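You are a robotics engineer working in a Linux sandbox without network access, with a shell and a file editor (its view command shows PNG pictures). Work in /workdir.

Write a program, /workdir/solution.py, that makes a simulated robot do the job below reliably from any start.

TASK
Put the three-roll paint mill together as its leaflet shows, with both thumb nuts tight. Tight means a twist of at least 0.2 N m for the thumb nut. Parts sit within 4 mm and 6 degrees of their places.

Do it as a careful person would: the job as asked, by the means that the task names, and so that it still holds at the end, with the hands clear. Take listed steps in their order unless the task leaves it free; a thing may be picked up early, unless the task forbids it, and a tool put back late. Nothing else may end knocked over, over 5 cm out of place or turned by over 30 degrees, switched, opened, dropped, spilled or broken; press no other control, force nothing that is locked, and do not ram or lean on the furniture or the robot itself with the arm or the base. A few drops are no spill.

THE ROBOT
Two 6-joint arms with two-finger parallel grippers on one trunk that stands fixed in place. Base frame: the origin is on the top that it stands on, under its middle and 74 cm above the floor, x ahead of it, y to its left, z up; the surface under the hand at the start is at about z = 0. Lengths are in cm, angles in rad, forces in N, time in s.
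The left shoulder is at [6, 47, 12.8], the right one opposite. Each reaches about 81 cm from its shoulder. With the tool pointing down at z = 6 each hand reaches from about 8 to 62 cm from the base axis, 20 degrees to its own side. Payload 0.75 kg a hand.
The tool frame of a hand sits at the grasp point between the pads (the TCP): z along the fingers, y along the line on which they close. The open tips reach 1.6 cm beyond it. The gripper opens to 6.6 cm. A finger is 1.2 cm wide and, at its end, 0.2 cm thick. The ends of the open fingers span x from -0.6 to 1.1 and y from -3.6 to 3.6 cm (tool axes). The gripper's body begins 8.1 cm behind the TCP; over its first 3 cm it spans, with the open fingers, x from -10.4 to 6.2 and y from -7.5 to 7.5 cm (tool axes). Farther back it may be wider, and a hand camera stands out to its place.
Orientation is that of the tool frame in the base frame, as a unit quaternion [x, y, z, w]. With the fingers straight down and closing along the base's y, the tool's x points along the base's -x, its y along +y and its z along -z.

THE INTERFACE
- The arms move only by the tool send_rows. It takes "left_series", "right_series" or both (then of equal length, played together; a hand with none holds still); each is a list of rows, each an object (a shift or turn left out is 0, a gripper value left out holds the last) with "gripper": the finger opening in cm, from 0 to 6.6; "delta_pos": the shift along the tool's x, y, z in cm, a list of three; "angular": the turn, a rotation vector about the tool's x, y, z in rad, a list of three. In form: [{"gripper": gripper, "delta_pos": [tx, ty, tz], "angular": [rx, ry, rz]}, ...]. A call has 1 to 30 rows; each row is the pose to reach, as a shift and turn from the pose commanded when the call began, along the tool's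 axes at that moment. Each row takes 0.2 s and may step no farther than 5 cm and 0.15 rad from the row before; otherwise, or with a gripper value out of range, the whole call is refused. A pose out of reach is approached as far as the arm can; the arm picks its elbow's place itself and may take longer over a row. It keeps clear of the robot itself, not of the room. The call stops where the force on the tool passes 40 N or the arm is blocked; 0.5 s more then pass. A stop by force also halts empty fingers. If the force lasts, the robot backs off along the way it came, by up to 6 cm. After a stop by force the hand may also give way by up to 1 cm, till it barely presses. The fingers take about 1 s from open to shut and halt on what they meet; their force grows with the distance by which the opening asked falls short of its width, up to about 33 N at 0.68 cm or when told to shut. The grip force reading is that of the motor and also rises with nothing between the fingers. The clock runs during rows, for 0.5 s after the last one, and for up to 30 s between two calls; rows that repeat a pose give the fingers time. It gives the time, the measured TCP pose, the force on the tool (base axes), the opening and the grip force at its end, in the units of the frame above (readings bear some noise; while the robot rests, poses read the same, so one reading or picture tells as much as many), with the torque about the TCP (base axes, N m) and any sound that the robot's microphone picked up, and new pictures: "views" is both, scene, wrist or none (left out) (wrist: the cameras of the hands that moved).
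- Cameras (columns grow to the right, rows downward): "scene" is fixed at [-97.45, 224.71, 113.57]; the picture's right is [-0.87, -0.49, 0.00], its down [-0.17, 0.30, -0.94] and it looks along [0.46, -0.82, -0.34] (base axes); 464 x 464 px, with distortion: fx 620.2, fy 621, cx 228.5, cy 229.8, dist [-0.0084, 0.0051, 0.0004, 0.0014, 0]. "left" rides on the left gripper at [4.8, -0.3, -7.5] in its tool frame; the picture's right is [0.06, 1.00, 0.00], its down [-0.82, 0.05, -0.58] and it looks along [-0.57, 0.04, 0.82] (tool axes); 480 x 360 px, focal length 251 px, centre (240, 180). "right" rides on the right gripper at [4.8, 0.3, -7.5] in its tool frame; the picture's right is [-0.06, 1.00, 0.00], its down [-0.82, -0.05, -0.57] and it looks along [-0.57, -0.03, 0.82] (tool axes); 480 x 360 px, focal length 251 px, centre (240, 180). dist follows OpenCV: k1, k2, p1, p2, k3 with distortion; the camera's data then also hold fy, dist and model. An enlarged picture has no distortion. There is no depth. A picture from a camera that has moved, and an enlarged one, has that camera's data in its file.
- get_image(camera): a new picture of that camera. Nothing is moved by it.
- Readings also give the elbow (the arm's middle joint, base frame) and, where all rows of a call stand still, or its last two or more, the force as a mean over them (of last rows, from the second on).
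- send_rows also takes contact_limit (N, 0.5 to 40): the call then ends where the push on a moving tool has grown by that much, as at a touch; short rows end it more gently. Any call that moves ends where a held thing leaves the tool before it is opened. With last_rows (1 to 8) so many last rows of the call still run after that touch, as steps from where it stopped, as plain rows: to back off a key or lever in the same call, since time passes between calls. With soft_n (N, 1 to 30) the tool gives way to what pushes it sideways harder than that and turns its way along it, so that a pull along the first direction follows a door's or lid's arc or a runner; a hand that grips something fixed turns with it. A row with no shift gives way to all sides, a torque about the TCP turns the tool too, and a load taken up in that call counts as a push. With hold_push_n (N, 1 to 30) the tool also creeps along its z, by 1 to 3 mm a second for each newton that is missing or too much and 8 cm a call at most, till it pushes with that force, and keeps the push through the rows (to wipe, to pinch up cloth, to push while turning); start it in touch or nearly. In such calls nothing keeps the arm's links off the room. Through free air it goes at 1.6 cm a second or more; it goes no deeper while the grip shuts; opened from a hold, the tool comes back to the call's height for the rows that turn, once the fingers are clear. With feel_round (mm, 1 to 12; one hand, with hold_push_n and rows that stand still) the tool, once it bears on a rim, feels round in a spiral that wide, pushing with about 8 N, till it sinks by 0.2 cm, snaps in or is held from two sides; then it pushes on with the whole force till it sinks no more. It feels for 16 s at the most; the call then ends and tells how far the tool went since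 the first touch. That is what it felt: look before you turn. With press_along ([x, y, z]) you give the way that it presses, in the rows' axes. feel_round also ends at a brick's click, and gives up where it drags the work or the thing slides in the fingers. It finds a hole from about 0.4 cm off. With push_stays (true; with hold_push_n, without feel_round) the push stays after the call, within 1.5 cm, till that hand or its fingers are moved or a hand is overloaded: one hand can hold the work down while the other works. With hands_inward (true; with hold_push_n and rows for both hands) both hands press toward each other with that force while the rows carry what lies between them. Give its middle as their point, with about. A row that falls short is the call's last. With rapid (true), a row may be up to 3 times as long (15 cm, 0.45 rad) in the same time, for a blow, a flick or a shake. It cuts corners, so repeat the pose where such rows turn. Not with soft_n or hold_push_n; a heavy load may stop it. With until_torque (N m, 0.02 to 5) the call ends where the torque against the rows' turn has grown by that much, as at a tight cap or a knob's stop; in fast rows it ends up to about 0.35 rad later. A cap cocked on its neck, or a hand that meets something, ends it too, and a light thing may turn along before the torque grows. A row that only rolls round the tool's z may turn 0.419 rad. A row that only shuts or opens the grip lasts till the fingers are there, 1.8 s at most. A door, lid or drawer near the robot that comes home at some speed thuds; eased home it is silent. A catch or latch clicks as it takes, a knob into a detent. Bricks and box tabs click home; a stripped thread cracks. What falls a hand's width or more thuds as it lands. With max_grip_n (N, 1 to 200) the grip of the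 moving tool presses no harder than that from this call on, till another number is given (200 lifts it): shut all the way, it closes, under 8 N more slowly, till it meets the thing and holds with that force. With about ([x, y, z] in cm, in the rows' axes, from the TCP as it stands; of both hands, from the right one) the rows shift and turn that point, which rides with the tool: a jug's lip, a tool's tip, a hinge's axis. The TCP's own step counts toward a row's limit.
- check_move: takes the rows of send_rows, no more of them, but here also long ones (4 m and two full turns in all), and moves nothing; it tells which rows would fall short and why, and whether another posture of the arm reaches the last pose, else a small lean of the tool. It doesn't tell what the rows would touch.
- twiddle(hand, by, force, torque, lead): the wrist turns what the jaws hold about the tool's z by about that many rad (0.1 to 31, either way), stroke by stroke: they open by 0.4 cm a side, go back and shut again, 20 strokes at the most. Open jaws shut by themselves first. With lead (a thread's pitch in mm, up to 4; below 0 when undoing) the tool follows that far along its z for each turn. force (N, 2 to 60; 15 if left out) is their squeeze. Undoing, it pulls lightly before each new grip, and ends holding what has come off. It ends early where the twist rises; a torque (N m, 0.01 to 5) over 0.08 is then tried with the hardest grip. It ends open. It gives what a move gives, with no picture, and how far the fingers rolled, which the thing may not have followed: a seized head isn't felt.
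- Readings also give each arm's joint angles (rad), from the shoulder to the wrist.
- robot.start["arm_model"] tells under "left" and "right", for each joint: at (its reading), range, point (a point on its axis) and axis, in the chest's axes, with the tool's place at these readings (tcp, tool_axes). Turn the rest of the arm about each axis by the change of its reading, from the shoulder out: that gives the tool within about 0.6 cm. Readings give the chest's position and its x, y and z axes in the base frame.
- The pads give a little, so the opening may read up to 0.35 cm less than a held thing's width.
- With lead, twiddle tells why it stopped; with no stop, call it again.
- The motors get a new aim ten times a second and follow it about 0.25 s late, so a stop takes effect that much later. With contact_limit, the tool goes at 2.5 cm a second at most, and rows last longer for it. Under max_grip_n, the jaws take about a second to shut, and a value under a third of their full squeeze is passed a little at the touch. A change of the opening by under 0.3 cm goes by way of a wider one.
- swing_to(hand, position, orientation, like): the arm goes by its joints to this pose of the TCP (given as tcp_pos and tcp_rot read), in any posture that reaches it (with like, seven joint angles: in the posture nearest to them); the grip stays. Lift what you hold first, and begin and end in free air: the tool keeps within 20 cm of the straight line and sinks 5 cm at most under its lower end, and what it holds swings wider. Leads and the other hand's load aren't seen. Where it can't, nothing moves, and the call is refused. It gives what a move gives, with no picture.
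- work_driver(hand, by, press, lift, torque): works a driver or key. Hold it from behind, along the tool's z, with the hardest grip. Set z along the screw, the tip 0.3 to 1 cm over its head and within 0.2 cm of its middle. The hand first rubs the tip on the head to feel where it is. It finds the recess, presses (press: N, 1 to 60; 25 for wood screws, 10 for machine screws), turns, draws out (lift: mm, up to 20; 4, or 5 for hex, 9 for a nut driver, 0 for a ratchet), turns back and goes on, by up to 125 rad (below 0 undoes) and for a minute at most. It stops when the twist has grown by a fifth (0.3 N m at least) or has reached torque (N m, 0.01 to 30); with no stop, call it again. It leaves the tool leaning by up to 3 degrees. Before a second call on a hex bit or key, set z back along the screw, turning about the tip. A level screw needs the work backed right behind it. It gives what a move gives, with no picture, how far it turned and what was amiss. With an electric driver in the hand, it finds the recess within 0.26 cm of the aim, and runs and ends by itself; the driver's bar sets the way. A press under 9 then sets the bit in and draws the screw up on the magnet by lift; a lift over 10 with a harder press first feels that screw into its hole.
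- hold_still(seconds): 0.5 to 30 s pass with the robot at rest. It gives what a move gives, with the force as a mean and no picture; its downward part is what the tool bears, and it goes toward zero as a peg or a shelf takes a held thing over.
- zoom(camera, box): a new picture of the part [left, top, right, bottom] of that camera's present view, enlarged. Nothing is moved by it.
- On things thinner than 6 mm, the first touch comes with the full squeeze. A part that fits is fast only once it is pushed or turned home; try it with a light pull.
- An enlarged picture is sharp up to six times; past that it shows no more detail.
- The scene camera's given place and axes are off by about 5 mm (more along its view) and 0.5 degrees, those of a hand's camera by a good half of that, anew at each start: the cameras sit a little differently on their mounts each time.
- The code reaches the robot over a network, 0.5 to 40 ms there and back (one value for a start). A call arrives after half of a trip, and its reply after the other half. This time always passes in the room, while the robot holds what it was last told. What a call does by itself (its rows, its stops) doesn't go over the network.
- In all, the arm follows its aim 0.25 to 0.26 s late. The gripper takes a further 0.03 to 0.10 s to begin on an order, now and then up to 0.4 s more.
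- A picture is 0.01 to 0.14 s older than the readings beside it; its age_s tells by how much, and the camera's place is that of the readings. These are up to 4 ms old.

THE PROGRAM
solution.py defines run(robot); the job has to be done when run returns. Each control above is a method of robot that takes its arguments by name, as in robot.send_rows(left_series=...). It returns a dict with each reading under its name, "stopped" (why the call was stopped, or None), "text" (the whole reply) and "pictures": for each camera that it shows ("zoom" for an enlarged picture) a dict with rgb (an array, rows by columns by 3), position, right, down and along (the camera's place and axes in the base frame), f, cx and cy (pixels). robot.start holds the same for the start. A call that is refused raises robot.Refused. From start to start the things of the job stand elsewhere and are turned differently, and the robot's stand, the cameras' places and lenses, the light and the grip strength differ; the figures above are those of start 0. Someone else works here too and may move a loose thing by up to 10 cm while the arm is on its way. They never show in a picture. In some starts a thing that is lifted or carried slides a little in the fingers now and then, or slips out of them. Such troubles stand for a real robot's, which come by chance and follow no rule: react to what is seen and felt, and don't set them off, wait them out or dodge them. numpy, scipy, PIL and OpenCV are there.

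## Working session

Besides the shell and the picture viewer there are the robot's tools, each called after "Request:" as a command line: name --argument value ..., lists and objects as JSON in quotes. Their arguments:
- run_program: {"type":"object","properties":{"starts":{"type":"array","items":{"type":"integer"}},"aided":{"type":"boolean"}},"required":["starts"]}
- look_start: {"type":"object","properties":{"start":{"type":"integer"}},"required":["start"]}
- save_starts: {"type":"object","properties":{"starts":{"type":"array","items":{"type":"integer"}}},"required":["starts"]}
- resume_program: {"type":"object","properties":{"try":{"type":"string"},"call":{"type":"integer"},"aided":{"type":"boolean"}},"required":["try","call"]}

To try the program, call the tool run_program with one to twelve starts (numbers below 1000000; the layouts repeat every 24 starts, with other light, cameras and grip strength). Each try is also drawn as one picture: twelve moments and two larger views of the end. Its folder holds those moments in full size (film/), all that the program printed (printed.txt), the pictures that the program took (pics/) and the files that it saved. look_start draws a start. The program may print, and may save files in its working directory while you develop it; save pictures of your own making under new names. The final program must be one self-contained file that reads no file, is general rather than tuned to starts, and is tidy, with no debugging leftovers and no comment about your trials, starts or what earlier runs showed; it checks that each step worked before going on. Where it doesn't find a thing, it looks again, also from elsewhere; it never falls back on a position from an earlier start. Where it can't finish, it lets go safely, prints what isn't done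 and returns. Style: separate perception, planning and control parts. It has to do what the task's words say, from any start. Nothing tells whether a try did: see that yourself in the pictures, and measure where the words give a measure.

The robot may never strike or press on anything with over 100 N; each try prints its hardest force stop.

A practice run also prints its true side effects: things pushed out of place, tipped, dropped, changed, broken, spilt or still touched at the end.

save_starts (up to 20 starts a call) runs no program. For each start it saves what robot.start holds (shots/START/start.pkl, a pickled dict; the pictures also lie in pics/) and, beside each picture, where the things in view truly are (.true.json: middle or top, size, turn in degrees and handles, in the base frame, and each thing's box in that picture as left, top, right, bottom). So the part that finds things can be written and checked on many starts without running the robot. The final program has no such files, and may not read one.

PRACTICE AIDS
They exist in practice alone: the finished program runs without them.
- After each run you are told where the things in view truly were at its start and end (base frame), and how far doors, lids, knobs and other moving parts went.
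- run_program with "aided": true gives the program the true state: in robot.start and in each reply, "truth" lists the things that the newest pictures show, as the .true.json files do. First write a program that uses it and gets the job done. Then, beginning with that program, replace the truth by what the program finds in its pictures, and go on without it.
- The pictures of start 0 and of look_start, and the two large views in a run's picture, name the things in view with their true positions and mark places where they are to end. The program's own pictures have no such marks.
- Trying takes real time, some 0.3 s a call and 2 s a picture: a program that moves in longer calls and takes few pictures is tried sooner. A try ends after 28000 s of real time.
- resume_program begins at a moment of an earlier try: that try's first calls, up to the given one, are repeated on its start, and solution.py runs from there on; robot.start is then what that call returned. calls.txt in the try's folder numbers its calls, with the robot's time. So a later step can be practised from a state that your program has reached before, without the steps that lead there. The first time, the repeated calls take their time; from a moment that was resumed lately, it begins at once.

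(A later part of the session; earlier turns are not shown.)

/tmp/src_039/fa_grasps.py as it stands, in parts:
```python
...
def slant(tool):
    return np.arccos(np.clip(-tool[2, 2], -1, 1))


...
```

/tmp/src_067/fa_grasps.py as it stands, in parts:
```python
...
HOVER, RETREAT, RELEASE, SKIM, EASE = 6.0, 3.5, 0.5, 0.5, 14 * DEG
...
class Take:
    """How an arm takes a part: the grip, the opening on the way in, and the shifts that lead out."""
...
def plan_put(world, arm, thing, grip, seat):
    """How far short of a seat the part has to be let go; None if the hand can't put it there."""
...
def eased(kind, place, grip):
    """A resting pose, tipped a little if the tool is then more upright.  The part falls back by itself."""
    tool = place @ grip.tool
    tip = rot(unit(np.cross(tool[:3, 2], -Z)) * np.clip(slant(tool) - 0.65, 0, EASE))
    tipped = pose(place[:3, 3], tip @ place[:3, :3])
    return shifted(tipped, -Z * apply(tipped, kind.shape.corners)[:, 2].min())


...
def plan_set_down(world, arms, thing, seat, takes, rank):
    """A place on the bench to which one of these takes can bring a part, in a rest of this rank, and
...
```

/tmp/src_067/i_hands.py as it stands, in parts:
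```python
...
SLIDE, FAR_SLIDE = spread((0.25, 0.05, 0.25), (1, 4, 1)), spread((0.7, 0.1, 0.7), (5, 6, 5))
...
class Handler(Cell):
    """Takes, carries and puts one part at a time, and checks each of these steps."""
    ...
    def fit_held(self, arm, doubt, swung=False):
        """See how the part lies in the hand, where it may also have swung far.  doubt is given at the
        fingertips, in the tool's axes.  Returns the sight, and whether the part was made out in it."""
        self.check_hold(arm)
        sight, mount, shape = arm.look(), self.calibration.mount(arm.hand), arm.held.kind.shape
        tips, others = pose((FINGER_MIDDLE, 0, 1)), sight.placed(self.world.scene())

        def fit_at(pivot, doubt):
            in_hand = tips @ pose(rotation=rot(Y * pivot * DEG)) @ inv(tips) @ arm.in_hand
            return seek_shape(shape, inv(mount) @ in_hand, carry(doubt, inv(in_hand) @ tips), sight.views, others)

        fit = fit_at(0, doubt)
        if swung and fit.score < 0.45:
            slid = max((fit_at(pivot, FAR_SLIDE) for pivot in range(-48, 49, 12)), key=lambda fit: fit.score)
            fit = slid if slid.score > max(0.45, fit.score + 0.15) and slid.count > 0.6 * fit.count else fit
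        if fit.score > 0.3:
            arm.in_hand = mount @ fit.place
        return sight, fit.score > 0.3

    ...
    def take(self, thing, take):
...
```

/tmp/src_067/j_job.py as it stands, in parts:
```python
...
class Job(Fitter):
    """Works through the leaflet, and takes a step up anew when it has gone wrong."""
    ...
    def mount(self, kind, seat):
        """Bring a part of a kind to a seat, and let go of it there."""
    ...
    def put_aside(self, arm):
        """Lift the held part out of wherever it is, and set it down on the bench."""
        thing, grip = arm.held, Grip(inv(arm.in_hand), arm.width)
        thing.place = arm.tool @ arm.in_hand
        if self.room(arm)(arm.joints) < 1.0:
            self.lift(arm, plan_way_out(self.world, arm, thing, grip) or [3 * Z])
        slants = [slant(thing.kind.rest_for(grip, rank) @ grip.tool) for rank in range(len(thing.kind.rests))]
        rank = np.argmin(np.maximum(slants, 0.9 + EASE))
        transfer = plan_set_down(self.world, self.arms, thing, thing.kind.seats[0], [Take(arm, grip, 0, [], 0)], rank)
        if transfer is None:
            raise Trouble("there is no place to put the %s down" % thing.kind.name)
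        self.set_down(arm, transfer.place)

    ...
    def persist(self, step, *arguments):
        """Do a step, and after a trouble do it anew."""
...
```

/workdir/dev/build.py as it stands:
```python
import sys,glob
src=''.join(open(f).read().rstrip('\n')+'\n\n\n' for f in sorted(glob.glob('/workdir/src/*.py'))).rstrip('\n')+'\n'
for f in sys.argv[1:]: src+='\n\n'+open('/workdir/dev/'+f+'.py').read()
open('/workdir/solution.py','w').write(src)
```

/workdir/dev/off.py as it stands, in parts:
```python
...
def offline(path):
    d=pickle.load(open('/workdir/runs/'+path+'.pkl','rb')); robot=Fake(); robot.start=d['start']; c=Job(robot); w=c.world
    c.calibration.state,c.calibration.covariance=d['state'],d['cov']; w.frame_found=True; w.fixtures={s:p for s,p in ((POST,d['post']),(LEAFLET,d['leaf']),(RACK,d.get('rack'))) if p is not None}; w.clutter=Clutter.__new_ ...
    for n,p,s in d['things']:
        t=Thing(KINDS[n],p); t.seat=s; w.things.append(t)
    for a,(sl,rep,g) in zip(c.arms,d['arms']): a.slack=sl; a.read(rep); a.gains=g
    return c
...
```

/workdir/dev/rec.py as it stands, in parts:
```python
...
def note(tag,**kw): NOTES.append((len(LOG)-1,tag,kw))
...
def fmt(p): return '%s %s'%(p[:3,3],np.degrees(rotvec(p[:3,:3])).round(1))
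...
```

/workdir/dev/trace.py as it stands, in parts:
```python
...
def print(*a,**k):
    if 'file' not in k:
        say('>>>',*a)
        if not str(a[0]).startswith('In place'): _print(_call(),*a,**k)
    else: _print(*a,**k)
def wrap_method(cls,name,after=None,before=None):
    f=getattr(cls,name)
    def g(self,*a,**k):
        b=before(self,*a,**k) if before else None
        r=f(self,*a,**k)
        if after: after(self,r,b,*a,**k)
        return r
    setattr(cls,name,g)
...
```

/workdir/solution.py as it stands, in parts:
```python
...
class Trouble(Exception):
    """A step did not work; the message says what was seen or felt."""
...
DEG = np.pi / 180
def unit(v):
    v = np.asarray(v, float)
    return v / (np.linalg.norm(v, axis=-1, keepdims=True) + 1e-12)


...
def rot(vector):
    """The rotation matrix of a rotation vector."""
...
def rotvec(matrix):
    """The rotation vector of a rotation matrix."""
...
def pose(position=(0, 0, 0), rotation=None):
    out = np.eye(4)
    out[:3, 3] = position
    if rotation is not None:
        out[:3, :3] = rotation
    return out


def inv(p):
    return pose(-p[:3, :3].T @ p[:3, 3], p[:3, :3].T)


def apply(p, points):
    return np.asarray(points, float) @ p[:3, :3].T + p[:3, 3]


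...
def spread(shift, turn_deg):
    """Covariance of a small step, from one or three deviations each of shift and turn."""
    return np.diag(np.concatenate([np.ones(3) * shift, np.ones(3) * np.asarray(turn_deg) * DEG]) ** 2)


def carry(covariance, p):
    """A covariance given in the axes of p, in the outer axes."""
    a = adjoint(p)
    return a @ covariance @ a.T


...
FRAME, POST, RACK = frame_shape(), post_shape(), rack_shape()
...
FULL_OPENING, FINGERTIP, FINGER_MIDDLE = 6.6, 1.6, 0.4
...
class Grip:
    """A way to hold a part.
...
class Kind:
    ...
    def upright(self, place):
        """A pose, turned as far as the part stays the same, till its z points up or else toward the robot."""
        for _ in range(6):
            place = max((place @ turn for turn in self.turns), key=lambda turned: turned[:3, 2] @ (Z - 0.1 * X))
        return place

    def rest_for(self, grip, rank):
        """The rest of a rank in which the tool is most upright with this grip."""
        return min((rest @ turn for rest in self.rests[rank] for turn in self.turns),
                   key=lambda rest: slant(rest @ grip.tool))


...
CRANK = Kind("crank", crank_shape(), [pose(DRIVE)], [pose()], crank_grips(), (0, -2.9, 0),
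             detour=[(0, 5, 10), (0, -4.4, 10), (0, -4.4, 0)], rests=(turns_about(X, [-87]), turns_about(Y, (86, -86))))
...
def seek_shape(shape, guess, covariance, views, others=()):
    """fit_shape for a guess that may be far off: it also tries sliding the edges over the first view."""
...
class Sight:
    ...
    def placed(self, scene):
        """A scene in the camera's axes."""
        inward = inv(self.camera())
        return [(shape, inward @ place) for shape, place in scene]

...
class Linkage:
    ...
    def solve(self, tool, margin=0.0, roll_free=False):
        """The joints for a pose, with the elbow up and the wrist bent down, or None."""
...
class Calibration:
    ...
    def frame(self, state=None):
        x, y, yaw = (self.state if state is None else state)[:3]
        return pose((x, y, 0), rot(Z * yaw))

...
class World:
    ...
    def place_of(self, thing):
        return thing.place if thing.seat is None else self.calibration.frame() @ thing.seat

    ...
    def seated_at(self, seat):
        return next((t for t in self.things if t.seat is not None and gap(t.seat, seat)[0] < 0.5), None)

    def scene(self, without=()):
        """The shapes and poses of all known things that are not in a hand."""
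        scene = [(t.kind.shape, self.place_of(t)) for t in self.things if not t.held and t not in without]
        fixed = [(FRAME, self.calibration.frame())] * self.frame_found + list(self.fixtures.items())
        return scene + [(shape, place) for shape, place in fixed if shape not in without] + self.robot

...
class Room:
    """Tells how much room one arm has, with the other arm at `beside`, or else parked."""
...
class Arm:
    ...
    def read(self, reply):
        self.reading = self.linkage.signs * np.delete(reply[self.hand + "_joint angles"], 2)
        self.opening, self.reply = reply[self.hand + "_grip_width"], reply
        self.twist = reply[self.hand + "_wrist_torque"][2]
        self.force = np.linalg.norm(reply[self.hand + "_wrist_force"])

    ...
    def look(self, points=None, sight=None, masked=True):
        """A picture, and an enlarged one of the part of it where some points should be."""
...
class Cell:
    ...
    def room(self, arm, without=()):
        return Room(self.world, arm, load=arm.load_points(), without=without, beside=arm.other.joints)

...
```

```bash
cd /workdir; cp -r src /tmp/src_v4; python3 - <<'E'
import re
def sub(path,a,b):
    s=open(path).read(); assert s.count(a)==1,(path,a); open(path,'w').write(s.replace(a,b))
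sub('src/i_hands.py','''        sight, mount, shape = arm.look(), self.calibration.mount(arm.hand), arm.held.kind.shape
        tips, others = pose((FINGER_MIDDLE, 0, 1)), sight.placed(self.world.scene())

        def fit_at(pivot, doubt):
            in_hand = tips @ pose(rotation=rot(Y * pivot * DEG)) @ inv(tips) @ arm.in_hand
            return seek_shape(shape, inv(mount) @ in_hand, carry(doubt, inv(in_hand) @ tips), sight.views, others)

        fit = fit_at(0, doubt)
        if swung and fit.score < 0.45:
            slid = max((fit_at(pivot, FAR_SLIDE) for pivot in range(-48, 49, 12)), key=lambda fit: fit.score)
''','''        kind, mount = arm.held.kind, self.calibration.mount(arm.hand)
        sight = arm.look(apply(arm.tool @ arm.in_hand, kind.shape.corners) if kind is CRANK else None)
        tips, others = pose((FINGER_MIDDLE, 0, 1)), sight.placed(self.world.scene())

        def fit_at(turn, doubt):
            in_hand = tips @ pose(rotation=rot(turn * DEG)) @ inv(tips) @ arm.in_hand
            return seek_shape(kind.shape, inv(mount) @ in_hand, carry(doubt, inv(in_hand) @ tips), sight.views, others)

        fit = fit_at(0 * Y, doubt)
        if kind is CRANK:  # its round hub can roll between the fingers, and the square hole with it
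            axis = arm.in_hand[:3, 1]
            loose = doubt + carry(spread(0, (0, 4, 0)), pose(rotation=arm.in_hand[:3, :3]))
            rolled = max((fit_at(roll * axis, loose) for roll in range(-24, 25, 8)), key=lambda fit: fit.score)
            fit = rolled if rolled.score > fit.score + 0.03 else fit
        if swung and fit.score < 0.45:
            slid = max((fit_at(pivot * Y, FAR_SLIDE) for pivot in range(-48, 49, 12)), key=lambda fit: fit.score)
''')
sub('src/fa_grasps.py','''    """A resting pose, tipped a little if the tool is then more upright.  The part falls back by itself."""
    tool = place @ grip.tool
    tip = rot(unit(np.cross(tool[:3, 2], -Z)) * np.clip(slant(tool) - 0.65, 0, EASE))
''','''    """A resting pose, tipped a little if the tool is then more upright, and further only if the tool
    would be too flat otherwise.  The part falls back by itself."""
    tool = place @ grip.tool
    tip = rot(unit(np.cross(tool[:3, 2], -Z)) * np.clip(slant(tool) - 0.65, 0, max(EASE, slant(tool) - 0.86)))
''')
sub('src/j_job.py','''        rank = np.argmin(np.maximum(slants, 0.9 + EASE))
''','''        rank = np.argmin(np.maximum(slants, 0.9 + EASE) + 0.1 * np.arange(len(slants)))
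''')
E
cat > dev/x_roll.py <<'E'
# dev: crank only, taken with the hand rolled about the hub while the program believes that it is not
_take=Handler.take; ROLL=[0]
def _rolled(c,thing,take):
    r,ROLL[0]=ROLL[0],0
    if not r: return _take(c,thing,take)
    say('ROLL',r); turn=pose(rotation=rot(Y*r*DEG))
    _take(c,thing,Take(take.arm,Grip(turn@take.grip.tool,take.grip.width),take.opening,take.way_out,0))
    take.arm.in_hand=take.arm.in_hand@turn
Handler.take=_rolled
def _held2(c,r,b,arm,d,swung=False):
    p=arm.tool@arm.in_hand
    note('held',before=b,after=arm.in_hand.copy(),doubt=d,**VIEW[0],others=[(FRAME is s,q) for s,q in r[0].placed(c.world.scene()) if s in (FRAME,POST)])
    say('     in hand',np.degrees(rotvec((CRANK.grips[5].tool@arm.in_hand)[:3,:3])).round(1),'bench',np.degrees(rotvec(p[:3,:3])).round(1))
wrap_method(Handler,'fit_held',_held2,lambda c,arm,*a,**k: arm.in_hand.copy())
_home=Handler.push_home; FAIL=[0]
def _failing(c,*a):
    if FAIL[0]:
        FAIL[0]=0; raise Trouble('test')
    _home(c,*a)
Handler.push_home=_failing
def _assemble(self):
    self.persist(self.prepare); s=np.sign(START[0]['right_tcp_pos'][0]*1000%20-9.5)
    for roll,fail in ((12*s,0),(-22*s,0),(0,0),(15*s,1)):
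        ROLL[0],FAIL[0]=roll,fail
        self.persist(self.fill,CRANK,CRANK.seats[0]); print('crank in, roll',roll,_t('crank'))
        th=self.world.seated_at(CRANK.seats[0]); th.place=self.world.place_of(th); th.seat=None; self.world.tries.clear(); AGAIN[0]=1
AGAIN=[0]; _in=Handler.is_in
def _not_in(c,*a):
    again,AGAIN[0]=AGAIN[0],0
    return not again and _in(c,*a)
Handler.is_in=_not_in
Job.assemble=_assemble; Job.ATTEMPTS=4
E
cat > /tmp/room.py <<'E'
exec(open('/workdir/dev/off.py').read())
c=offline('065_start2023/ck9'); w=c.world; th=w.loose(CRANK)[0]; arm=c.right; g=CRANK.grips[5]; print(fmt(g.tool))
for roll in (-40,-30,-20,-10,0,10,20,30,40):
    grip=Grip(pose(rotation=rot(Y*roll*DEG))@g.tool,g.width); tool=c.calibration.frame()@CRANK.seats[0]@grip.tool
    j=arm.linkage.solve(tool,0.03); room=Room(w,arm,2.7,without=[th])
    t=time.time(); th.held=True
    slants=[slant(CRANK.rest_for(grip,k)@grip.tool) for k in range(2)]; rank=np.argmin(np.maximum(slants,0.9+EASE)+0.1*np.arange(2))
    tr=plan_set_down(w,c.arms,th,CRANK.seats[0],[Take(arm,grip,0,[],0)],rank) if roll in(-20,0,10,30) else 0; th.held=False
    print(roll,plan_put(w,arm,th,grip,CRANK.seats[0]),None if j is None else round(room(j),2),np.degrees(slants).round(),rank,tr and (fmt(tr.place),tr.place[2,:3]),round(time.time()-t,1))
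E
python3 /tmp/room.py; python3 dev/build.py rec trace x_roll; python3 -m py_compile solution.py
```

```text
[ 0.  -2.3  0.4] [-69.3  69.3  69.3]
-40 None None [ 3. 90.] 0 0 0.0
-30 None None [ 3. 90.] 0 0 0.0
-20 None None [ 3. 90.] 0 ('[ 10.   -17.88   0.06] [-87.   0.   0.]', array([ 0.  , -1.  ,  0.05])) 0.3
-10 None None [ 3. 90.] 0 0 0.0
0 None None [ 3. 90.] 0 ('[ 10.   -19.88   0.06] [-87.   0.   0.]', array([ 0.  , -1.  ,  0.05])) 0.3
10 None None [ 3. 90.] 0 ('[ 10.   -19.88   0.06] [-87.   0.   0.]', array([ 0.  , -1.  ,  0.05])) 0.3
20 None None [ 3. 90.] 0 0 0.0
30 None None [ 3. 90.] 0 ('[ 10.   -19.88   0.06] [-87.   0.   0.]', array([ 0.  , -1.  ,  0.05])) 0.3
40 None None [ 3. 90.] 0 0 0.0
```

```bash
cd /workdir; sed -i 's/CRANK.grips\[5\]/[g for g in CRANK.grips if g.use==MOUNTS][5]/' /tmp/room.py dev/x_roll.py; python3 /tmp/room.py; python3 dev/build.py rec trace x_roll; python3 -m py_compile solution.py
```

```text
[ 0.  -1.4  1. ] [127.3 127.3   0. ]
-40 None None [88. 46.] 1 0 0.0
-30 0.0 0.29 [87. 56.] 1 0 0.0
-20 0.0 0.42 [87. 66.] 1 ('[  9.44 -19.03   2.32] [  87.3   23.4 -126.4]', array([-0.94,  0.  ,  0.35])) 0.7
-10 0.0 0.48 [87. 76.] 1 0 0.0
0 0.0 0.5 [87. 86.] 0 ('[  7.88 -16.     3.08] [-38.5 -38.5  83.9]', array([ 0.  , -0.76,  0.65])) 0.5
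10 0.0 0.48 [87. 76.] 1 ('[  8.   -11.65   3.06] [  0.  -59.3   0. ]', array([0.86, 0.  , 0.51])) 0.3
20 0.0 0.5 [87. 66.] 1 0 0.0
30 None 0.48 [87. 56.] 1 ('[  8.   -11.65   2.11] [  0. -72.   0.]', array([0.95, 0.  , 0.31])) 0.3
40 None 0.49 [88. 46.] 1 0 0.0
```

```bash
cd /workdir; sed -i 's/rank = np.argmin(np.maximum(slants, 0.9 + EASE) + 0.1 \* np.arange(len(slants)))/rank = np.argmin(np.digitize(slants, (0.9 + EASE, 1.6)))  # the best of those that need little tipping/' src/j_job.py; grep -n "digitize" src/j_job.py; python3 dev/build.py rec trace x_roll; python3 -m py_compile solution.py
```

```text
112:        rank = np.argmin(np.digitize(slants, (0.9 + EASE, 1.6)))  # the best of those that need little tipping
```

Request:
run_program --starts '[5011,5002]' --aided true

```text
start 5011: the program ran to its end; ended at 798 s after 537 calls; force stops 0; side effects: none; picture: runs/071_start5011/film.png
truly, at the start (base frame, cm): two-gear roll middle [12.6, 15.6, 2.3], turned -136.0 degrees; brass-gear roll middle [27.7, 17.0, 3.4], turned -90.0 degrees; black-gear roll middle [42.2, 26.9, 2.0], turned -129.0 degrees; bearing comb middle [48.1, 6.4, 1.9], turned -7.0 degrees; bearing comb middle [21.5, -16.4, 1.9], turned -149.0 degrees; steel hopper middle [42.9, -24.8, 2.0], turned -77.0 degrees; steel apron chute middle [38.7, -49.1, 0.9], turned -8.0 degrees; roll mill crank middle [33.4, -34.0, 5.1], turned 90.0 degrees; thumb nut middle [36.2, -38.2, 0.8], turned 10.0 degrees; thumb nut middle [49.8, -25.1, 0.8], turned -99.0 degrees; steel barrel middle [33.4, 40.5, 3.1], turned -90.0 degrees; brass screw cap middle [24.4, 41.0, 0.8], turned 90.0 degrees; piston middle [32.4, 32.5, 4.1], turned -90.0 degrees; palm knob middle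 [23.9, 34.0, 1.2], turned 90.0 degrees; brass nozzle middle [23.9, 69.2, 2.9], turned -90.0 degrees; leaflet middle [59.8, 53.0, 13.3], turned -90.0 degrees
truly, at the end (base frame, cm): two-gear roll middle [12.6, 15.6, 2.3], turned -136.0 degrees; brass-gear roll middle [27.7, 17.0, 3.4], turned -90.0 degrees; black-gear roll middle [42.2, 26.9, 2.0], turned -129.0 degrees; bearing comb middle [48.1, 6.4, 1.9], turned -7.0 degrees; bearing comb middle [21.5, -16.4, 1.9], turned -149.0 degrees; steel hopper middle [43.1, -26.3, 2.0], turned -74.0 degrees; steel apron chute middle [38.7, -49.1, 0.9], turned -8.0 degrees; roll mill crank middle [41.4, -15.3, 5.1], turned 89.0 degrees; thumb nut middle [36.2, -38.2, 0.8], turned 10.0 degrees; thumb nut middle [49.8, -25.1, 0.8], turned -99.0 degrees; steel barrel middle [33.4, 40.5, 3.1], turned -90.0 degrees; brass screw cap middle [24.4, 41.0, 0.8], turned 90.0 degrees; piston middle [32.4, 32.5, 4.1], turned -90.0 degrees; palm knob middle [23.9, 34.0, 1.2], turned 90.0 degrees; leaflet middle [59.8, 53.0, 13.3], turned -90.0 degrees
102 Trouble: the crank does not show in the hand as it was taken
199 Trouble: the crank does not sit in its place
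254 crank in, roll -12.0 [41.4, -15.4, 5.1] y84 t90
363 crank in, roll 22.0 [41.4, -15.3, 5.1] y92 t90
421 crank in, roll 0 [41.4, -15.3, 5.1] y84 t90
456 Trouble: test
534 crank in, roll -15.0 [41.4, -15.3, 5.1] y89 t90
537 Not done: two-gear roll, brass-gear roll, black-gear roll, bearing comb, bearing comb, thumb nut, thumb nut, hopper, apron chute, crank
537 cpu 92

start 5002: the program ran to its end; ended at 568 s after 395 calls; force stops 0; side effects: none; picture: runs/071_start5002/film.png
truly, at the start (base frame, cm): two-gear roll middle [43.0, 26.2, 2.3], turned 167.0 degrees; brass-gear roll middle [20.4, 13.5, 2.3], turned 79.0 degrees; black-gear roll middle [34.8, -2.4, 3.2], turned 12.0 degrees; bearing comb middle [40.3, -36.7, 1.9], turned -14.0 degrees; bearing comb middle [33.3, -48.4, 1.9], turned -104.0 degrees; steel hopper middle [42.2, -21.4, 2.0], turned 19.0 degrees; steel apron chute middle [63.1, -39.4, 0.9], turned 138.0 degrees; roll mill crank middle [33.4, -34.0, 5.1], turned 90.0 degrees; thumb nut middle [49.6, -30.2, 0.8], turned -77.0 degrees; thumb nut middle [25.2, -38.3, 0.8], turned 168.0 degrees; piston middle [32.4, 32.5, 4.1], turned -90.0 degrees; leaflet middle [64.5, -2.1, 13.3], turned -87.0 degrees; steel barrel middle [33.4, 40.5, 3.1], turned -90.0 degrees
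truly, at the end (base frame, cm): two-gear roll middle [43.0, 26.2, 2.3], turned 167.0 degrees; brass-gear roll middle [20.4, 13.5, 2.3], turned 79.0 degrees; black-gear roll middle [34.8, -2.4, 3.2], turned 12.0 degrees; bearing comb middle [40.3, -36.7, 1.9], turned -14.0 degrees; bearing comb middle [33.3, -48.4, 1.9], turned -104.0 degrees; steel hopper middle [41.0, -23.9, 1.8], turned 2.0 degrees; steel apron chute middle [63.1, -39.4, 0.9], turned 138.0 degrees; roll mill crank middle [41.4, -15.2, 5.1], turned 99.0 degrees; thumb nut middle [49.6, -30.2, 0.8], turned -77.0 degrees; thumb nut middle [25.2, -38.3, 0.8], turned 168.0 degrees; steel barrel middle [33.4, 40.5, 3.1], turned -90.0 degrees; brass screw cap middle [24.4, 41.0, 0.8], turned 90.0 degrees; piston middle [32.4, 32.5, 4.1], turned -90.0 degrees; palm knob middle [23.9, 34.0, 1.2], turned 90.0 degrees; leaflet middle [59.7, 53.0, 13.3], turned -90.0 degrees
125 crank in, roll 12.0 [41.4, -15.2, 5.1] y94 t90
188 crank in, roll -22.0 [41.5, -15.2, 5.1] y101 t90
249 crank in, roll 0 [41.4, -15.5, 5.1] y90 t90
288 Trouble: test
392 crank in, roll 15.0 [41.4, -15.2, 5.1] y99 t90
395 Not done: two-gear roll, brass-gear roll, black-gear roll, bearing comb, bearing comb, thumb nut, thumb nut, hopper, apron chute, crank
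395 cpu 77
```

```bash
cd /workdir; grep -v "push \|frame\|neighbour\|CHECK" runs/071_start5011/trace.txt | cut -c1-165 | sed -n 2,110p
```

```text
72   refind crank True [0.45] [ 32.41 -33.88   5.04] y88 up [-0.  0.  1.] moved 0.2 true [33.4, -34.0, 5.1] y90 t90
72    misfit left 18.58 across 8.12 angle 0.4
72 ROLL -12.0
72 TAKE crank right slant 11 at [ 0.12 -1.   -0.59] open 4.2 cost 0.0 out [[-0.1, -2.9, -0.0], [-0.1, -2.9, 5.0]]
77    measure s0.70 n110 d[ 0.08 -0.11 -0.07] [-0.2  0.3  0.5] a0.92 [ 32.49 -34.     4.97] y89 true [33.4, -34.0, 5.1] y90 t90
81    measure s0.66 n142 d[-0.04 -0.02  0.05] [ 0.1  0.  -0. ] a0.89 [ 32.46 -34.02   5.03] y89 true [33.4, -34.0, 5.1] y90 t90
91    held s0.32 n284 d[-0.03 -0.01 -0.04] [ 0.6 -1.5 -0.3] w 2.02 [ 32.59 -36.83   9.97] y89 true [33.4, -36.8, 10.0] y161 t90
91      in hand [ 0.2  8.3 -0.4] bench [ 0.5 -3.1 -0.7]
95    held s0.52 n240 d[ 0.03 -0.01  0.04] [ 0. -3. -0.] w 1.97 [ 40.3  -10.51  15.11] y88 true [40.9, -10.4, 15.0] y-176 t89
95      in hand [ 0.2 17.3 -0.4] bench [-0.7 20.8 -1. ]
102    held s0.14 n165 d[-0.01  0.19 -0.15] [3.6 4.3 5.3] w 1.97 [ 40.78 -18.36   5.16] y89 true [41.0, -18.5, 6.2] y-98 t66
102      in hand [ 0.2 17.3 -0.4] bench [-0.3  0.4 -0.7]
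102 >>> Trouble: the crank does not show in the hand as it was taken
104  SET DOWN [ 12.   -15.88   3.08] up [-0.2 -0.8  0.6] slant 49
107    held s0.10 n190 d[ 0.14  0.12 -0.13] [ 3.9 -0.7  2.4] w 1.97 [ 12.79 -18.96   8.28] y93 true [13.0, -18.8, 9.4] y-91 t16
107      in hand [ 0.2 17.3 -0.4] bench [-50.3   6.9   7.2]
137   refind crank True [0, 0.44, 0.44] [ 11.93 -18.28   2.34] y88 up [-0. -1.  0.] moved 0.9 true [12.5, -18.3, 2.4] y-91 t3
137    misfit left 3.28 across 29.00 angle 89.3
137 TAKE crank right slant 41 at [ 0.   -0.84 -0.37] open 4.2 cost 0.0 out [[0.0, 0.0, 5.0]]
141    measure s0.71 n300 d[ 0.06  0.31 -0.04] [ 2.1  0.4 -0.3] a0.63 [ 11.98 -18.31   2.03] y88 true [12.5, -18.3, 2.4] y-91 t3
146    measure s0.73 n297 d[-0.03  0.    0.01] [ 0.8 -0.   0.1] a0.58 [ 11.95 -18.3    2.02] y88 true [12.5, -18.3, 2.4] y-91 t3
155    held s0.19 n293 d[0.33 0.08 0.03] [ 0.8 -7.6  0.4] w 2.09 [ 11.99 -18.39   6.97] y88 true [12.4, -18.4, 7.4] y-90 t3
155      in hand [   0.2   82.4 -159.7] bench [-92.9   2.2  -0.6]
159    held s0.23 n262 d[ 0.2  -0.15  0.07] [-0.8 -4.3 -0.4] w 2.09 [ 40.75 -10.56  14.75] y89 true [41.1, -10.5, 14.9] y91 t96
159      in hand [   0.1   81.9 -159.6] bench [ 0.1  0.4 -0.4]
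164    held s0.31 n305 d[ 0.14 -0.04  0.06] [ 5.6 -2.4  2.3] w 2.09 [ 40.81 -18.25   5.18] y90 true [41.4, -18.3, 5.1] y91 t95
164      in hand [   0.8   81.2 -159. ] bench [0.1 0.3 0.2]
164  SEAT short 0.0 [ 0.36  0.29  2.    1.26  0.91 -2.05]
171     rub [-0.28 -1.05 -0.02] -> [-0.12 -1.08 -0.33] [3.1, 0.2, -1.8]
173    held s0.27 n302 d[ 0.03 -0.06  0.02] [2.7 0.1 1.5] w 2.09 [ 40.66 -16.47   4.86] y89 true [41.3, -16.6, 5.0] y88 t95
173      in hand [   0.9   81.2 -158.9] bench [-0.2  0.3 -0.9]
177     rub [-0.18  0.14 -0.35] -> [-0.06 -0.29 -0.31] [-1.3, -6.4, 6.6]
179    held s0.24 n301 d[ 0.03 -0.06  0.03] [ 0.7 -0.2  0.5] w 2.09 [ 40.75 -15.73   4.9 ] y89 true [41.4, -15.9, 5.0] y87 t95
179      in hand [   1.2   82.3 -158.1] bench [-0.9  0.1 -0.6]
182    held s0.25 n295 d[ 0.06 -0.05  0.02] [ 0.7 -0.8  0.4] w 2.09 [ 40.76 -15.7    4.89] y89 true [41.4, -15.9, 5.0] y87 t95
182      in hand [   1.3   82.8 -157.7] bench [-1.  -0.  -0.5]
182    misfit left 0.30 across 0.30 angle 1.1
190    measure s0.55 n225 d[ 0.01 -0.67 -0.27] [ 2.4  0.1 -1.5] a1.00 [ 40.8  -16.07   4.91] y87 true [41.3, -15.9, 5.1] y89 t94
190    misfit left 0.67 across 0.27 angle 2.8
194    measure s0.63 n219 d[-0.08 -0.61 -0.29] [ 2.9 -0.1 -1.2] a1.00 [ 40.72 -16.01   4.89] y87 true [41.3, -15.9, 5.1] y89 t94
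194    misfit left 0.61 across 0.30 angle 3.1
199    measure s0.49 n236 d[-0.01 -0.64 -0.29] [ 3.8  0.4 -1.7] a0.95 [ 40.77 -16.03   4.9 ] y87 true [41.3, -15.9, 5.1] y89 t94
199    misfit left 0.64 across 0.29 angle 4.2
199 >>> Trouble: the crank does not sit in its place
207   refind crank True [0, 0.59, 0.47] [ 40.72 -16.04   4.81] y87 up [0. 0. 1.] moved 0.2 true [41.3, -15.9, 5.1] y89 t94
207    misfit left 0.64 across 0.38 angle 3.2
207 TAKE crank right slant 2 at [ 0.  -1.  -0.6] open 4.2 cost 0.3 out [[-0.1, -2.9, -0.1], [-0.1, -2.9, 4.9]]
211    measure s0.59 n219 d[ 0.09 -0.02  0.11] [ 0.2  0.1 -0. ] a0.99 [ 40.81 -16.07   4.93] y87 true [41.3, -15.9, 5.1] y89 t94
214    measure s0.64 n239 d[-0.07  0.01  0.03] [-0.2  0.1 -0.1] a0.90 [ 40.74 -16.06   4.96] y87 true [41.3, -15.9, 5.1] y89 t94
225    held s0.39 n235 d[0.01 0.02 0.04] [ 1.8 -1.   1.5] w 2.09 [ 40.65 -19.08   9.76] y87 true [41.3, -18.9, 9.8] y86 t94
225      in hand [  -0.4   -3.5 -179.2] bench [ 5.1 -0.4 -2. ]
228    held s0.41 n231 d[ 0.01 -0.    0.  ] [ 0.  -1.9  0.1] w 2.09 [ 41.02 -10.24  15.2 ] y89 true [41.5, -10.2, 15.3] y-91 t88
228      in hand [   0.4   -3.4 -179.1] bench [-0.4  0.5 -0.9]
234    held s0.38 n232 d[ 0.   -0.01 -0.01] [ 0.  -1.7 -0. ] w 2.09 [ 40.78 -18.25   5.16] y88 true [41.4, -18.0, 5.2] y-73 t88
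234      in hand [   0.5    2.4 -179.6] bench [-3.7  0.  -1.3]
234  SEAT short 0.0 [ 0.74  0.45  1.44 -0.03  1.28 -0.8 ]
246    held s0.37 n209 d[-0.01  0.02 -0.04] [ 0.   0.1 -0.2] w 2.09 [ 40.87 -15.37   5.12] y88 true [41.4, -15.2, 5.2] y91 t91
246      in hand [   0.5    2.6 -179.7] bench [-1.   0.6 -1.3]
246    misfit left 0.02 across 0.07 angle 1.2
254    measure s0.55 n243 d[ 0.02 -0.16 -0.06] [-0.8 -0.5  0.1] a1.00 [ 40.87 -15.51   5.12] y89 true [41.4, -15.4, 5.1] y84 t90
254    misfit left 0.16 across 0.07 angle 0.9
254 >>> crank in, roll -12.0 [41.4, -15.4, 5.1] y84 t90
260   refind crank True [0, 0.54, 0.44] [ 40.91 -15.48   5.15] y89 up [ 0. -0.  1.] moved 0.1 true [41.4, -15.4, 5.1] y84 t90
260 ROLL 22.0
260 TAKE crank right slant 21 at [-0.22 -1.   -0.56] open 4.2 cost 0.0 out [[-0.0, -2.9, 0.0], [-0.0, -2.9, 5.0]]
265    measure s0.59 n266 d[-0.04  0.12  0.  ] [ 0.7 -0.3 -0.2] a0.90 [ 40.87 -15.36   5.15] y89 true [41.4, -15.4, 5.1] y84 t90
272    measure s0.56 n291 d[-0.01 -0.05  0.01] [0.  0.1 0. ] a0.89 [ 40.86 -15.42   5.16] y89 true [41.4, -15.4, 5.1] y84 t90
283    held s0.42 n225 d[ 0.17 -0.03 -0.01] [ 0.3 -4.7 -0.4] w 1.97 [ 40.73 -18.54   9.94] y88 true [41.3, -18.4, 9.9] y12 t90
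283      in hand [  0.2 -21.4  -0.3] bench [ 0.7 -0.1 -1.3]
286    held s0.34 n269 d[0.02 0.04 0.02] [0.5 0.2 0.1] w 1.97 [ 40.55 -10.33  15.48] y89 true [42.0, -10.2, 15.6] y-2 t89
286      in hand [ 0.3  8.7 -0.2] bench [-0.   8.2 -0.6]
295    held s0.19 n167 d[0.06 0.07 0.32] [-4.7 -2.3 -1. ] w 1.98 [ 40.81 -18.36   5.48] y88 true [42.6, -18.1, 6.1] y-14 t81
295      in hand [-8.5  8.6 -0.5] bench [-8.4 -0.3 -1.8]
295  SEAT short 0.0 [ 0.76  0.34  1.6  -0.12  1.08  2.39]
302     rub [-0.36 -1.64  0.03] -> [ 0.19 -2.23 -0.03] [5.9, 2.7, -0.7]
304     rub [-0.49 -1.51  0.04] -> [ 0.29 -2.22  0.05] [6.6, 2.9, -0.2]
306     rub [-0.69 -1.42  0.01] -> [ 0.14 -2.24  0.01] [6.6, 1.1, -1.4]
308    held s0.29 n214 d[0.05 0.   0.  ] [ 0.2 -0.6  0.1] w 1.97 [ 40.96 -17.6    5.21] y87 true [42.6, -17.4, 5.8] y-2 t89
308      in hand [-8.2  8.6 -0.4] bench [-0.4 -0.2 -2.1]
308    misfit left 2.26 across 0.13 angle 1.3
312    held s0.18 n167 d[-0.14  0.12  0.09] [ 2.4 -0.7 -4.2] w 1.97 [ 41.72 -18.21   5.39] y88 true [42.5, -18.0, 5.7] y-1 t90
312      in hand [ -8.2 -20.1   1.6] bench [ -0.5 -28.6  -1.1]
320     rub [-0.32 -1.49  0.06] -> [-0.1  -1.54 -0.08] [9.0, 5.6, -2.3]
322    held s0.53 n126 d[ 0.05  0.   -0.  ] [-0.  -0.7 -0.1] w 1.97 [ 39.97 -16.87   5.29] y88 true [41.5, -16.8, 5.2] y-8 t89
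322      in hand [-8.3  3.1 -0.1] bench [-0.1 23.2 -1. ]
325     rub [-0.15 -0.94  0.1 ] -> [-0.01 -1.54 -0.35] [8.4, 3.8, -4.9]
327     rub [-0.2  -0.83  0.27] -> [ 0.02 -1.47 -0.38] [8.8, 4.6, -6.1]
329     rub [-0.28 -0.68  0.46] -> [-0.03 -1.3  -0.41] [10.3, 7.1, -7.3]
331    held s0.37 n203 d[-0.05 -0.    0.19] [0.2 0.1 0.4] w 2.08 [ 40.8  -16.67   5.03] y88 true [41.6, -16.6, 5.2] y-13 t89
331      in hand [-8.   3.1  0.1] bench [-0.9  0.6 -1.4]
334     rub [-0.01 -0.69 -0.17] -> [-0.03 -0.98 -0.24] [5.3, 3.2, -0.9]
336    held s0.39 n197 d[ 0.06  0.02 -0.  ] [ 0.8 -3.1  0.4] w 2.08 [ 40.82 -16.3    4.97] y88 true [41.6, -16.2, 5.2] y2 t90
336      in hand [-7.1  3.1  0.2] bench [ 0.5  0.4 -1.2]
339     rub [-0.06 -0.41 -0.2 ] -> [ 0.04 -0.79 -0.21] [4.4, 2.7, 0.7]
341    held s0.37 n197 d[ 0.07  0.01 -0.01] [ 0.6 -3.7  0.4] w 2.08 [ 40.89 -16.13   5.  ] y89 true [41.6, -16.0, 5.2] y-1 t90
341      in hand [-6.5  3.1  0.3] bench [ 0.2  0.3 -1. ]
344     rub [ 0.05 -0.18 -0.18] -> [ 0.05 -0.54 -0.17] [1.4, 0.9, -1.5]
346    held s0.42 n180 d[ 0.08  0.02 -0.01] [ 1.  -4.   0.4] w 2.07 [ 40.91 -15.88   5.04] y88 true [41.6, -15.7, 5.2] y0 t90
346      in hand [-5.4  3.1  0.4] bench [ 0.3  0.3 -1.1]
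349     rub [ 0.08  0.01 -0.07] -> [-0.01 -0.15 -0.23] [5.7, 3.6, -5.5]
351    held s0.44 n160 d[ 0.1   0.03 -0.  ] [ 0.7 -5.   0.3] w 2.06 [ 40.83 -15.48   4.98] y88 true [41.6, -15.3, 5.2] y-3 t90
351      in hand [-4.6  3.1  0.3] bench [ 0.2  0.6 -1.1]
354    held s0.47 n149 d[ 0.14  0.04 -0.02] [ 1.  -6.3  0.5] w 2.06 [ 40.91 -15.43   5.03] y88 true [41.6, -15.3, 5.2] y-2 t90
354      in hand [-3.5  3.1  0.3] bench [ 0.4  0.4 -1.1]
354    misfit left 0.10 across 0.16 angle 0.7
363    measure s0.61 n233 d[ 0.04 -0.1  -0.08] [-1.  -0.3  0.2] a1.00 [ 40.91 -15.43   5.11] y89 true [41.4, -15.3, 5.1] y92 t90
363    misfit left 0.10 across 0.09 angle 1.0
363 >>> crank in, roll 22.0 [41.4, -15.3, 5.1] y92 t90
369   refind crank True [0, 0.59, 0.48] [ 40.92 -15.41   5.2 ] y89 up [ 0. -0.  1.] moved 0.1 true [41.4, -15.3, 5.1] y92 t90
```

```bash
cd /workdir; grep -v "push \|frame\|neighbour\|CHECK\|measure" runs/071_start5002/trace.txt | cut -c1-165 | sed -n 2,100p
```

```text
75   refind crank True [0.49] [ 32.74 -33.5    5.21] y89 up [-0.  0.  1.] moved 0.2 true [33.4, -34.0, 5.1] y90 t90
75    misfit left 18.48 across 7.84 angle 0.9
75 ROLL 12.0
75 TAKE crank right slant 12 at [-0.12 -1.   -0.59] open 4.2 cost 0.0 out [[-0.0, -2.9, -0.0], [-0.0, -2.9, 5.0]]
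93    held s0.38 n208 d[ 0.03 -0.1  -0.04] [-0.5 -1.2  0. ] w 2.03 [ 32.53 -36.63  10.09] y89 true [33.1, -36.9, 10.0] y-18 t90
93      in hand [ -0.7 -12.5   0.2] bench [ 0.7 -0.3 -0.7]
97    held s0.21 n207 d[ 0.03 -0.05  0.44] [-4.4 -1.9 -3.6] w 2.03 [ 40.81 -10.17  14.93] y89 true [41.9, -10.4, 15.0] y-6 t89
97      in hand [-0.4 -0.6  0.1] bench [-0.5 -0.2 -0.3]
103    held s0.25 n258 d[-0.11  0.04  0.05] [1.2 2.5 0.9] w 1.99 [ 41.25 -17.89   5.36] y89 true [42.0, -18.0, 5.6] y3 t91
103      in hand [  1.1 -17.1   0.2] bench [  1.2 -16.2   0. ]
103  SEAT short 0.0 [0.71 0.42 1.47 0.01 1.25 2.28]
113    held s0.64 n85 d[0.01 0.03 0.  ] [ 0.6 -1.4  0.1] w 1.99 [ 40.2  -15.07   5.24] y89 true [41.5, -15.2, 5.2] y-87 t89
113      in hand [ 1.5 -2.1  0.3] bench [-0.4 15.7 -0.3]
113    misfit left 0.04 across 0.51 angle 15.8
117    held s0.49 n122 d[-0.02 -0.07  0.06] [ 0.3 -1.1  0. ] w 2.03 [ 40.65 -15.2    4.94] y89 true [41.6, -15.2, 5.2] y-3 t90
117      in hand [ 1.7 -2.1  0.2] bench [-0.7  0.3 -0.1]
117    misfit left 0.18 across 0.25 angle 0.7
125    misfit left 0.03 across 0.07 angle 0.7
125 >>> crank in, roll 12.0 [41.4, -15.2, 5.1] y94 t90
131   refind crank True [0, 0.62, 0.5] [ 40.64 -14.99   5.13] y90 up [0. 0. 1.] moved 0.1 true [41.4, -15.2, 5.1] y94 t90
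131 ROLL -22.0
131 TAKE crank right slant 22 at [ 0.22 -1.   -0.56] open 4.2 cost 0.0 out [[0.0, -2.9, -0.0], [0.0, -2.9, 5.0]]
151    held s0.32 n309 d[-0.01  0.04  0.  ] [ 0.6 -1.7 -0.1] w 1.99 [ 40.75 -18.39   9.73] y89 true [41.3, -18.4, 9.8] y-173 t90
151      in hand [ 0.2 21.5 -0.3] bench [ 0.2  0.9 -0.1]
155    held s0.51 n270 d[-0.06 -0.   -0.02] [0.  0.1 0.1] w 1.99 [39.95 -9.69 15.66] y90 true [40.6, -9.8, 15.7] y-180 t90
155      in hand [ 0.3 23.6 -0.2] bench [ 0.3 24.   0. ]
164    held s0.23 n168 d[ 0.25  0.4  -0.24] [ 2.1 -0.9  3.1] w 1.99 [ 40.5  -18.78   6.57] y77 true [41.1, -18.8, 6.9] y-88 t52
164      in hand [-41.1  16.1  -6.7] bench [-38.9  -6.5 -15.2]
164  SEAT short 0.0 [ 0.85  0.26  1.79 -0.42  0.85  2.66]
171     rub [-0.12 -1.25  0.22] -> [ 0.23 -1.44 -0.02] [4.4, 1.6, 0.1]
173    held s0.58 n144 d[ 0.15 -0.01 -0.01] [ 0.6 -7.6  0.8] w 1.99 [ 40.96 -16.45   5.21] y90 true [41.4, -16.7, 5.2] y-106 t89
173      in hand [-40.1  16.   -6.2] bench [ 0.5 -0.2  0.3]
179    held s0.59 n127 d[ 0.17 -0.07  0.02] [ -0.6 -10.   -0.4] w 1.99 [ 40.89 -15.18   5.19] y89 true [41.4, -15.2, 5.2] y-122 t89
179      in hand [-41.3  15.9  -6.4] bench [-2.   0.5 -0.2]
179    misfit left 0.18 across 0.16 angle 2.1
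188    misfit left 0.05 across 0.12 angle 1.2
188 >>> crank in, roll -22.0 [41.5, -15.2, 5.1] y101 t90
194   refind crank True [0, 0.62, 0.49] [ 40.77 -15.02   5.16] y90 up [ 0. -0.  1.] moved 0.0 true [41.5, -15.2, 5.1] y101 t90
194 TAKE crank right slant 0 at [ 0.  -1.  -0.6] open 4.2 cost 0.7 out [[0.0, -2.9, 0.0], [0.0, -2.9, 5.0]]
212    held s0.30 n281 d[-0.09  0.05  0.03] [ 0.9  0.5 -0.8] w 2.11 [ 40.58 -18.02   9.81] y90 true [41.2, -18.2, 9.9] y-103 t90
212      in hand [ 0.3 -0.6 -1.2] bench [ 0.2 -0.7  0.2]
215    held s0.37 n275 d[-0.02  0.01 -0.01] [ 0.1 -0.8  0.2] w 2.11 [40.63 -9.89 15.23] y90 true [41.3, -10.1, 15.3] y-141 t89
215      in hand [ 0.3 -0.9 -1.1] bench [-0.2 -0.1  0.4]
221    held s0.34 n258 d[ 0.    0.01 -0.  ] [ 0.1 -1.8 -0.1] w 2.11 [ 40.79 -18.     5.24] y89 true [41.4, -18.1, 5.4] y-153 t89
221      in hand [ 0.3 -0.9 -1.3] bench [-0.   0.2 -0.5]
221  SEAT short 0.0 [0.71 0.43 1.47 0.01 1.26 2.26]
234     rub [-0.12 -0.24  0.09] -> [ 0.08 -0.61  0.03] [8.9, 5.4, -0.2]
236    held s0.44 n187 d[ 0.18  0.08 -0.14] [ 1.8 -4.9  1.2] w 2.11 [ 40.82 -15.54   5.06] y89 true [41.3, -15.7, 5.2] y163 t91
236      in hand [ 2.3 -0.8 -0.8] bench [ 1.9 -0.2 -0.1]
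240    held s0.43 n173 d[-0.    0.03  0.  ] [ 0.3 -0.3  0.4] w 2.11 [ 40.74 -15.17   5.13] y89 true [41.3, -15.4, 5.2] y-167 t89
240      in hand [ 2.7 -0.8 -0.7] bench [ 0.1  0.3 -0.1]
240    misfit left 0.17 across 0.06 angle 0.3
249    misfit left 0.31 across 0.12 angle 0.8
249 >>> crank in, roll 0 [41.4, -15.5, 5.1] y90 t90
255   refind crank True [0, 0.59, 0.47] [ 40.75 -15.26   5.11] y90 up [-0. -0.  1.] moved 0.3 true [41.4, -15.5, 5.1] y90 t90
255 ROLL 15.0
255 TAKE crank right slant 15 at [-0.16 -1.   -0.58] open 4.2 cost 0.0 out [[0.0, -2.9, 0.0], [0.0, -2.9, 5.0]]
278    held s0.41 n211 d[ 0.01 -0.08 -0.02] [ 0.2 -0.1 -0. ] w 2.03 [ 40.7  -18.54   9.87] y89 true [41.3, -18.7, 10.0] y-45 t90
278      in hand [ -0.  -17.1  -0.1] bench [ 0.1 -2.1 -0.4]
281    held s0.19 n200 d[ 0.05 -0.02  0.41] [-3.6  0.2  0.4] w 2.03 [40.79 -9.92 15.25] y90 true [41.8, -10.1, 15.4] y-1 t90
281      in hand [ 1.  -2.   0.2] bench [ 1.2 -0.2  0.5]
288    held s0.28 n237 d[-0.01 -0.05 -0.01] [-0.6  0.4 -0.6] w 2.03 [ 40.64 -17.85   5.23] y90 true [41.8, -18.0, 5.5] y-6 t88
288      in hand [ 0.2 -2.1 -0.1] bench [-1.1 -0.2  0.2]
288 >>> Trouble: test
290  SET DOWN [ 22.   -25.88   3.11] up [ 0.  -0.8  0.7] slant 49
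293    held s0.18 n209 d[ 0.13 -0.45  0.44] [-6.6 -3.4 -1.3] w 2.03 [ 22.83 -28.66   8.84] y101 true [23.5, -28.6, 9.0] y-71 t41
293      in hand [  0.1 -17.5  -0. ] bench [-48.3 -16.1   5.4]
317   refind crank True [0, 0.62, 0.53] [ 21.82 -26.55   2.39] y93 up [-0.  -1.   0.1] moved 2.9 true [22.7, -26.9, 2.4] y-87 t3
317    misfit left 11.52 across 19.15 angle 85.2
317 TAKE crank right slant 37 at [ 0.   -0.84 -0.37] open 4.2 cost 0.0 out [[0.0, 0.0, 5.0]]
334    held s0.49 n182 d[ 0.   -0.01  0.05] [ 2.6 -0.2  1.2] w 2.11 [ 21.91 -26.96   7.16] y92 true [22.6, -27.0, 7.4] y-87 t3
334      in hand [-45.2  -0.2  -0.3] bench [-86.2  -2.    2.2]
338    held s0.44 n177 d[ 0.06  0.14 -0.17] [ 1.1 -0.1  0.8] w 2.11 [ 40.71 -10.12  15.02] y90 true [41.3, -10.3, 15.0] y-82 t88
338      in hand [-46.   -0.2   0.2] bench [-1.   0.2  0.7]
344    held s0.54 n171 d[ 0.04  0.15 -0.14] [2. 0. 1.] w 2.11 [ 40.85 -18.03   5.18] y89 true [41.5, -18.2, 5.1] y-86 t89
344      in hand [-46.2  -0.1   0.2] bench [-0.   0.5 -0. ]
344  SEAT short 0.0 [0.4  0.29 1.94 1.05 0.87 1.28]
351     rub [ 0.01 -1.44  0.08] -> [ 0.05 -1.47 -0.07] [5.5, 0.9, 2.8]
353    held s0.55 n177 d[ 0.06  0.16 -0.16] [2.2 0.  1. ] w 2.11 [ 41.56 -16.33   5.1 ] y88 true [41.4, -16.6, 5.1] y-130 t90
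353      in hand [-43.1 -22.9   9.5] bench [  2.2 -23.4  -0.7]
357     rub [ 0.35 -0.27  0.08] -> [-0.22 -0.12 -0.29] [6.6, 2.2, -4.9]
359    held s0.42 n158 d[0.07 0.09 0.19] [ 2.5 -1.   0.1] w 1.95 [ 40.87 -15.08   5.13] y89 true [41.3, -15.5, 5.2] y-179 t90
359      in hand [-40.2 -30.   11.9] bench [ 1.6 -6.7  0. ]
362    held s0.38 n165 d[0.07 0.   0.01] [ 1.5 -4.   0.1] w 1.99 [ 40.36 -15.13   5.1 ] y89 true [41.1, -15.4, 5.2] y-180 t90
362      in hand [-39.1 -21.9   8.6] bench [ 0.9  8.5 -0.1]
362    misfit left 0.11 across 0.37 angle 8.6
367    held s0.48 n145 d[ 0.05 -0.03  0.05] [-0.2 -2.9  0.2] w 1.99 [ 41.07 -14.89   5.12] y89 true [41.5, -15.2, 5.2] y-67 t89
367      in hand [-37.6 -35.1  13.1] bench [  0.1 -13.4  -0.3]
367    misfit left -0.12 across 0.35 angle 13.4
374    held s0.42 n138 d[ 0.28  0.55 -0.28] [  3.9 -10.1  -1.5] w 1.99 [ 40.42 -17.72   5.25] y90 true [41.3, -18.1, 5.3] y-175 t89
374      in hand [-39.  -21.7   8.8] bench [ 0.1 13.8  0.3]
384    held s0.54 n156 d[ 0.02 -0.03  0.07] [ 0.3 -2.   0. ] w 1.99 [ 40.72 -14.94   5.11] y90 true [41.5, -15.3, 5.2] y-53 t88
384      in hand [-38.6 -21.8   8.8] bench [-0.3  0.5  0.3]
384    misfit left -0.05 across 0.10 angle 0.7
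392    misfit left 0.03 across 0.14 angle 1.0
392 >>> crank in, roll 15.0 [41.4, -15.2, 5.1] y99 t90
395 >>> Not done: two-gear roll, brass-gear roll, black-gear roll, bearing comb, bearing comb, thumb nut, thumb nut, hopper, apron chute, crank
395 >>> cpu 77
```

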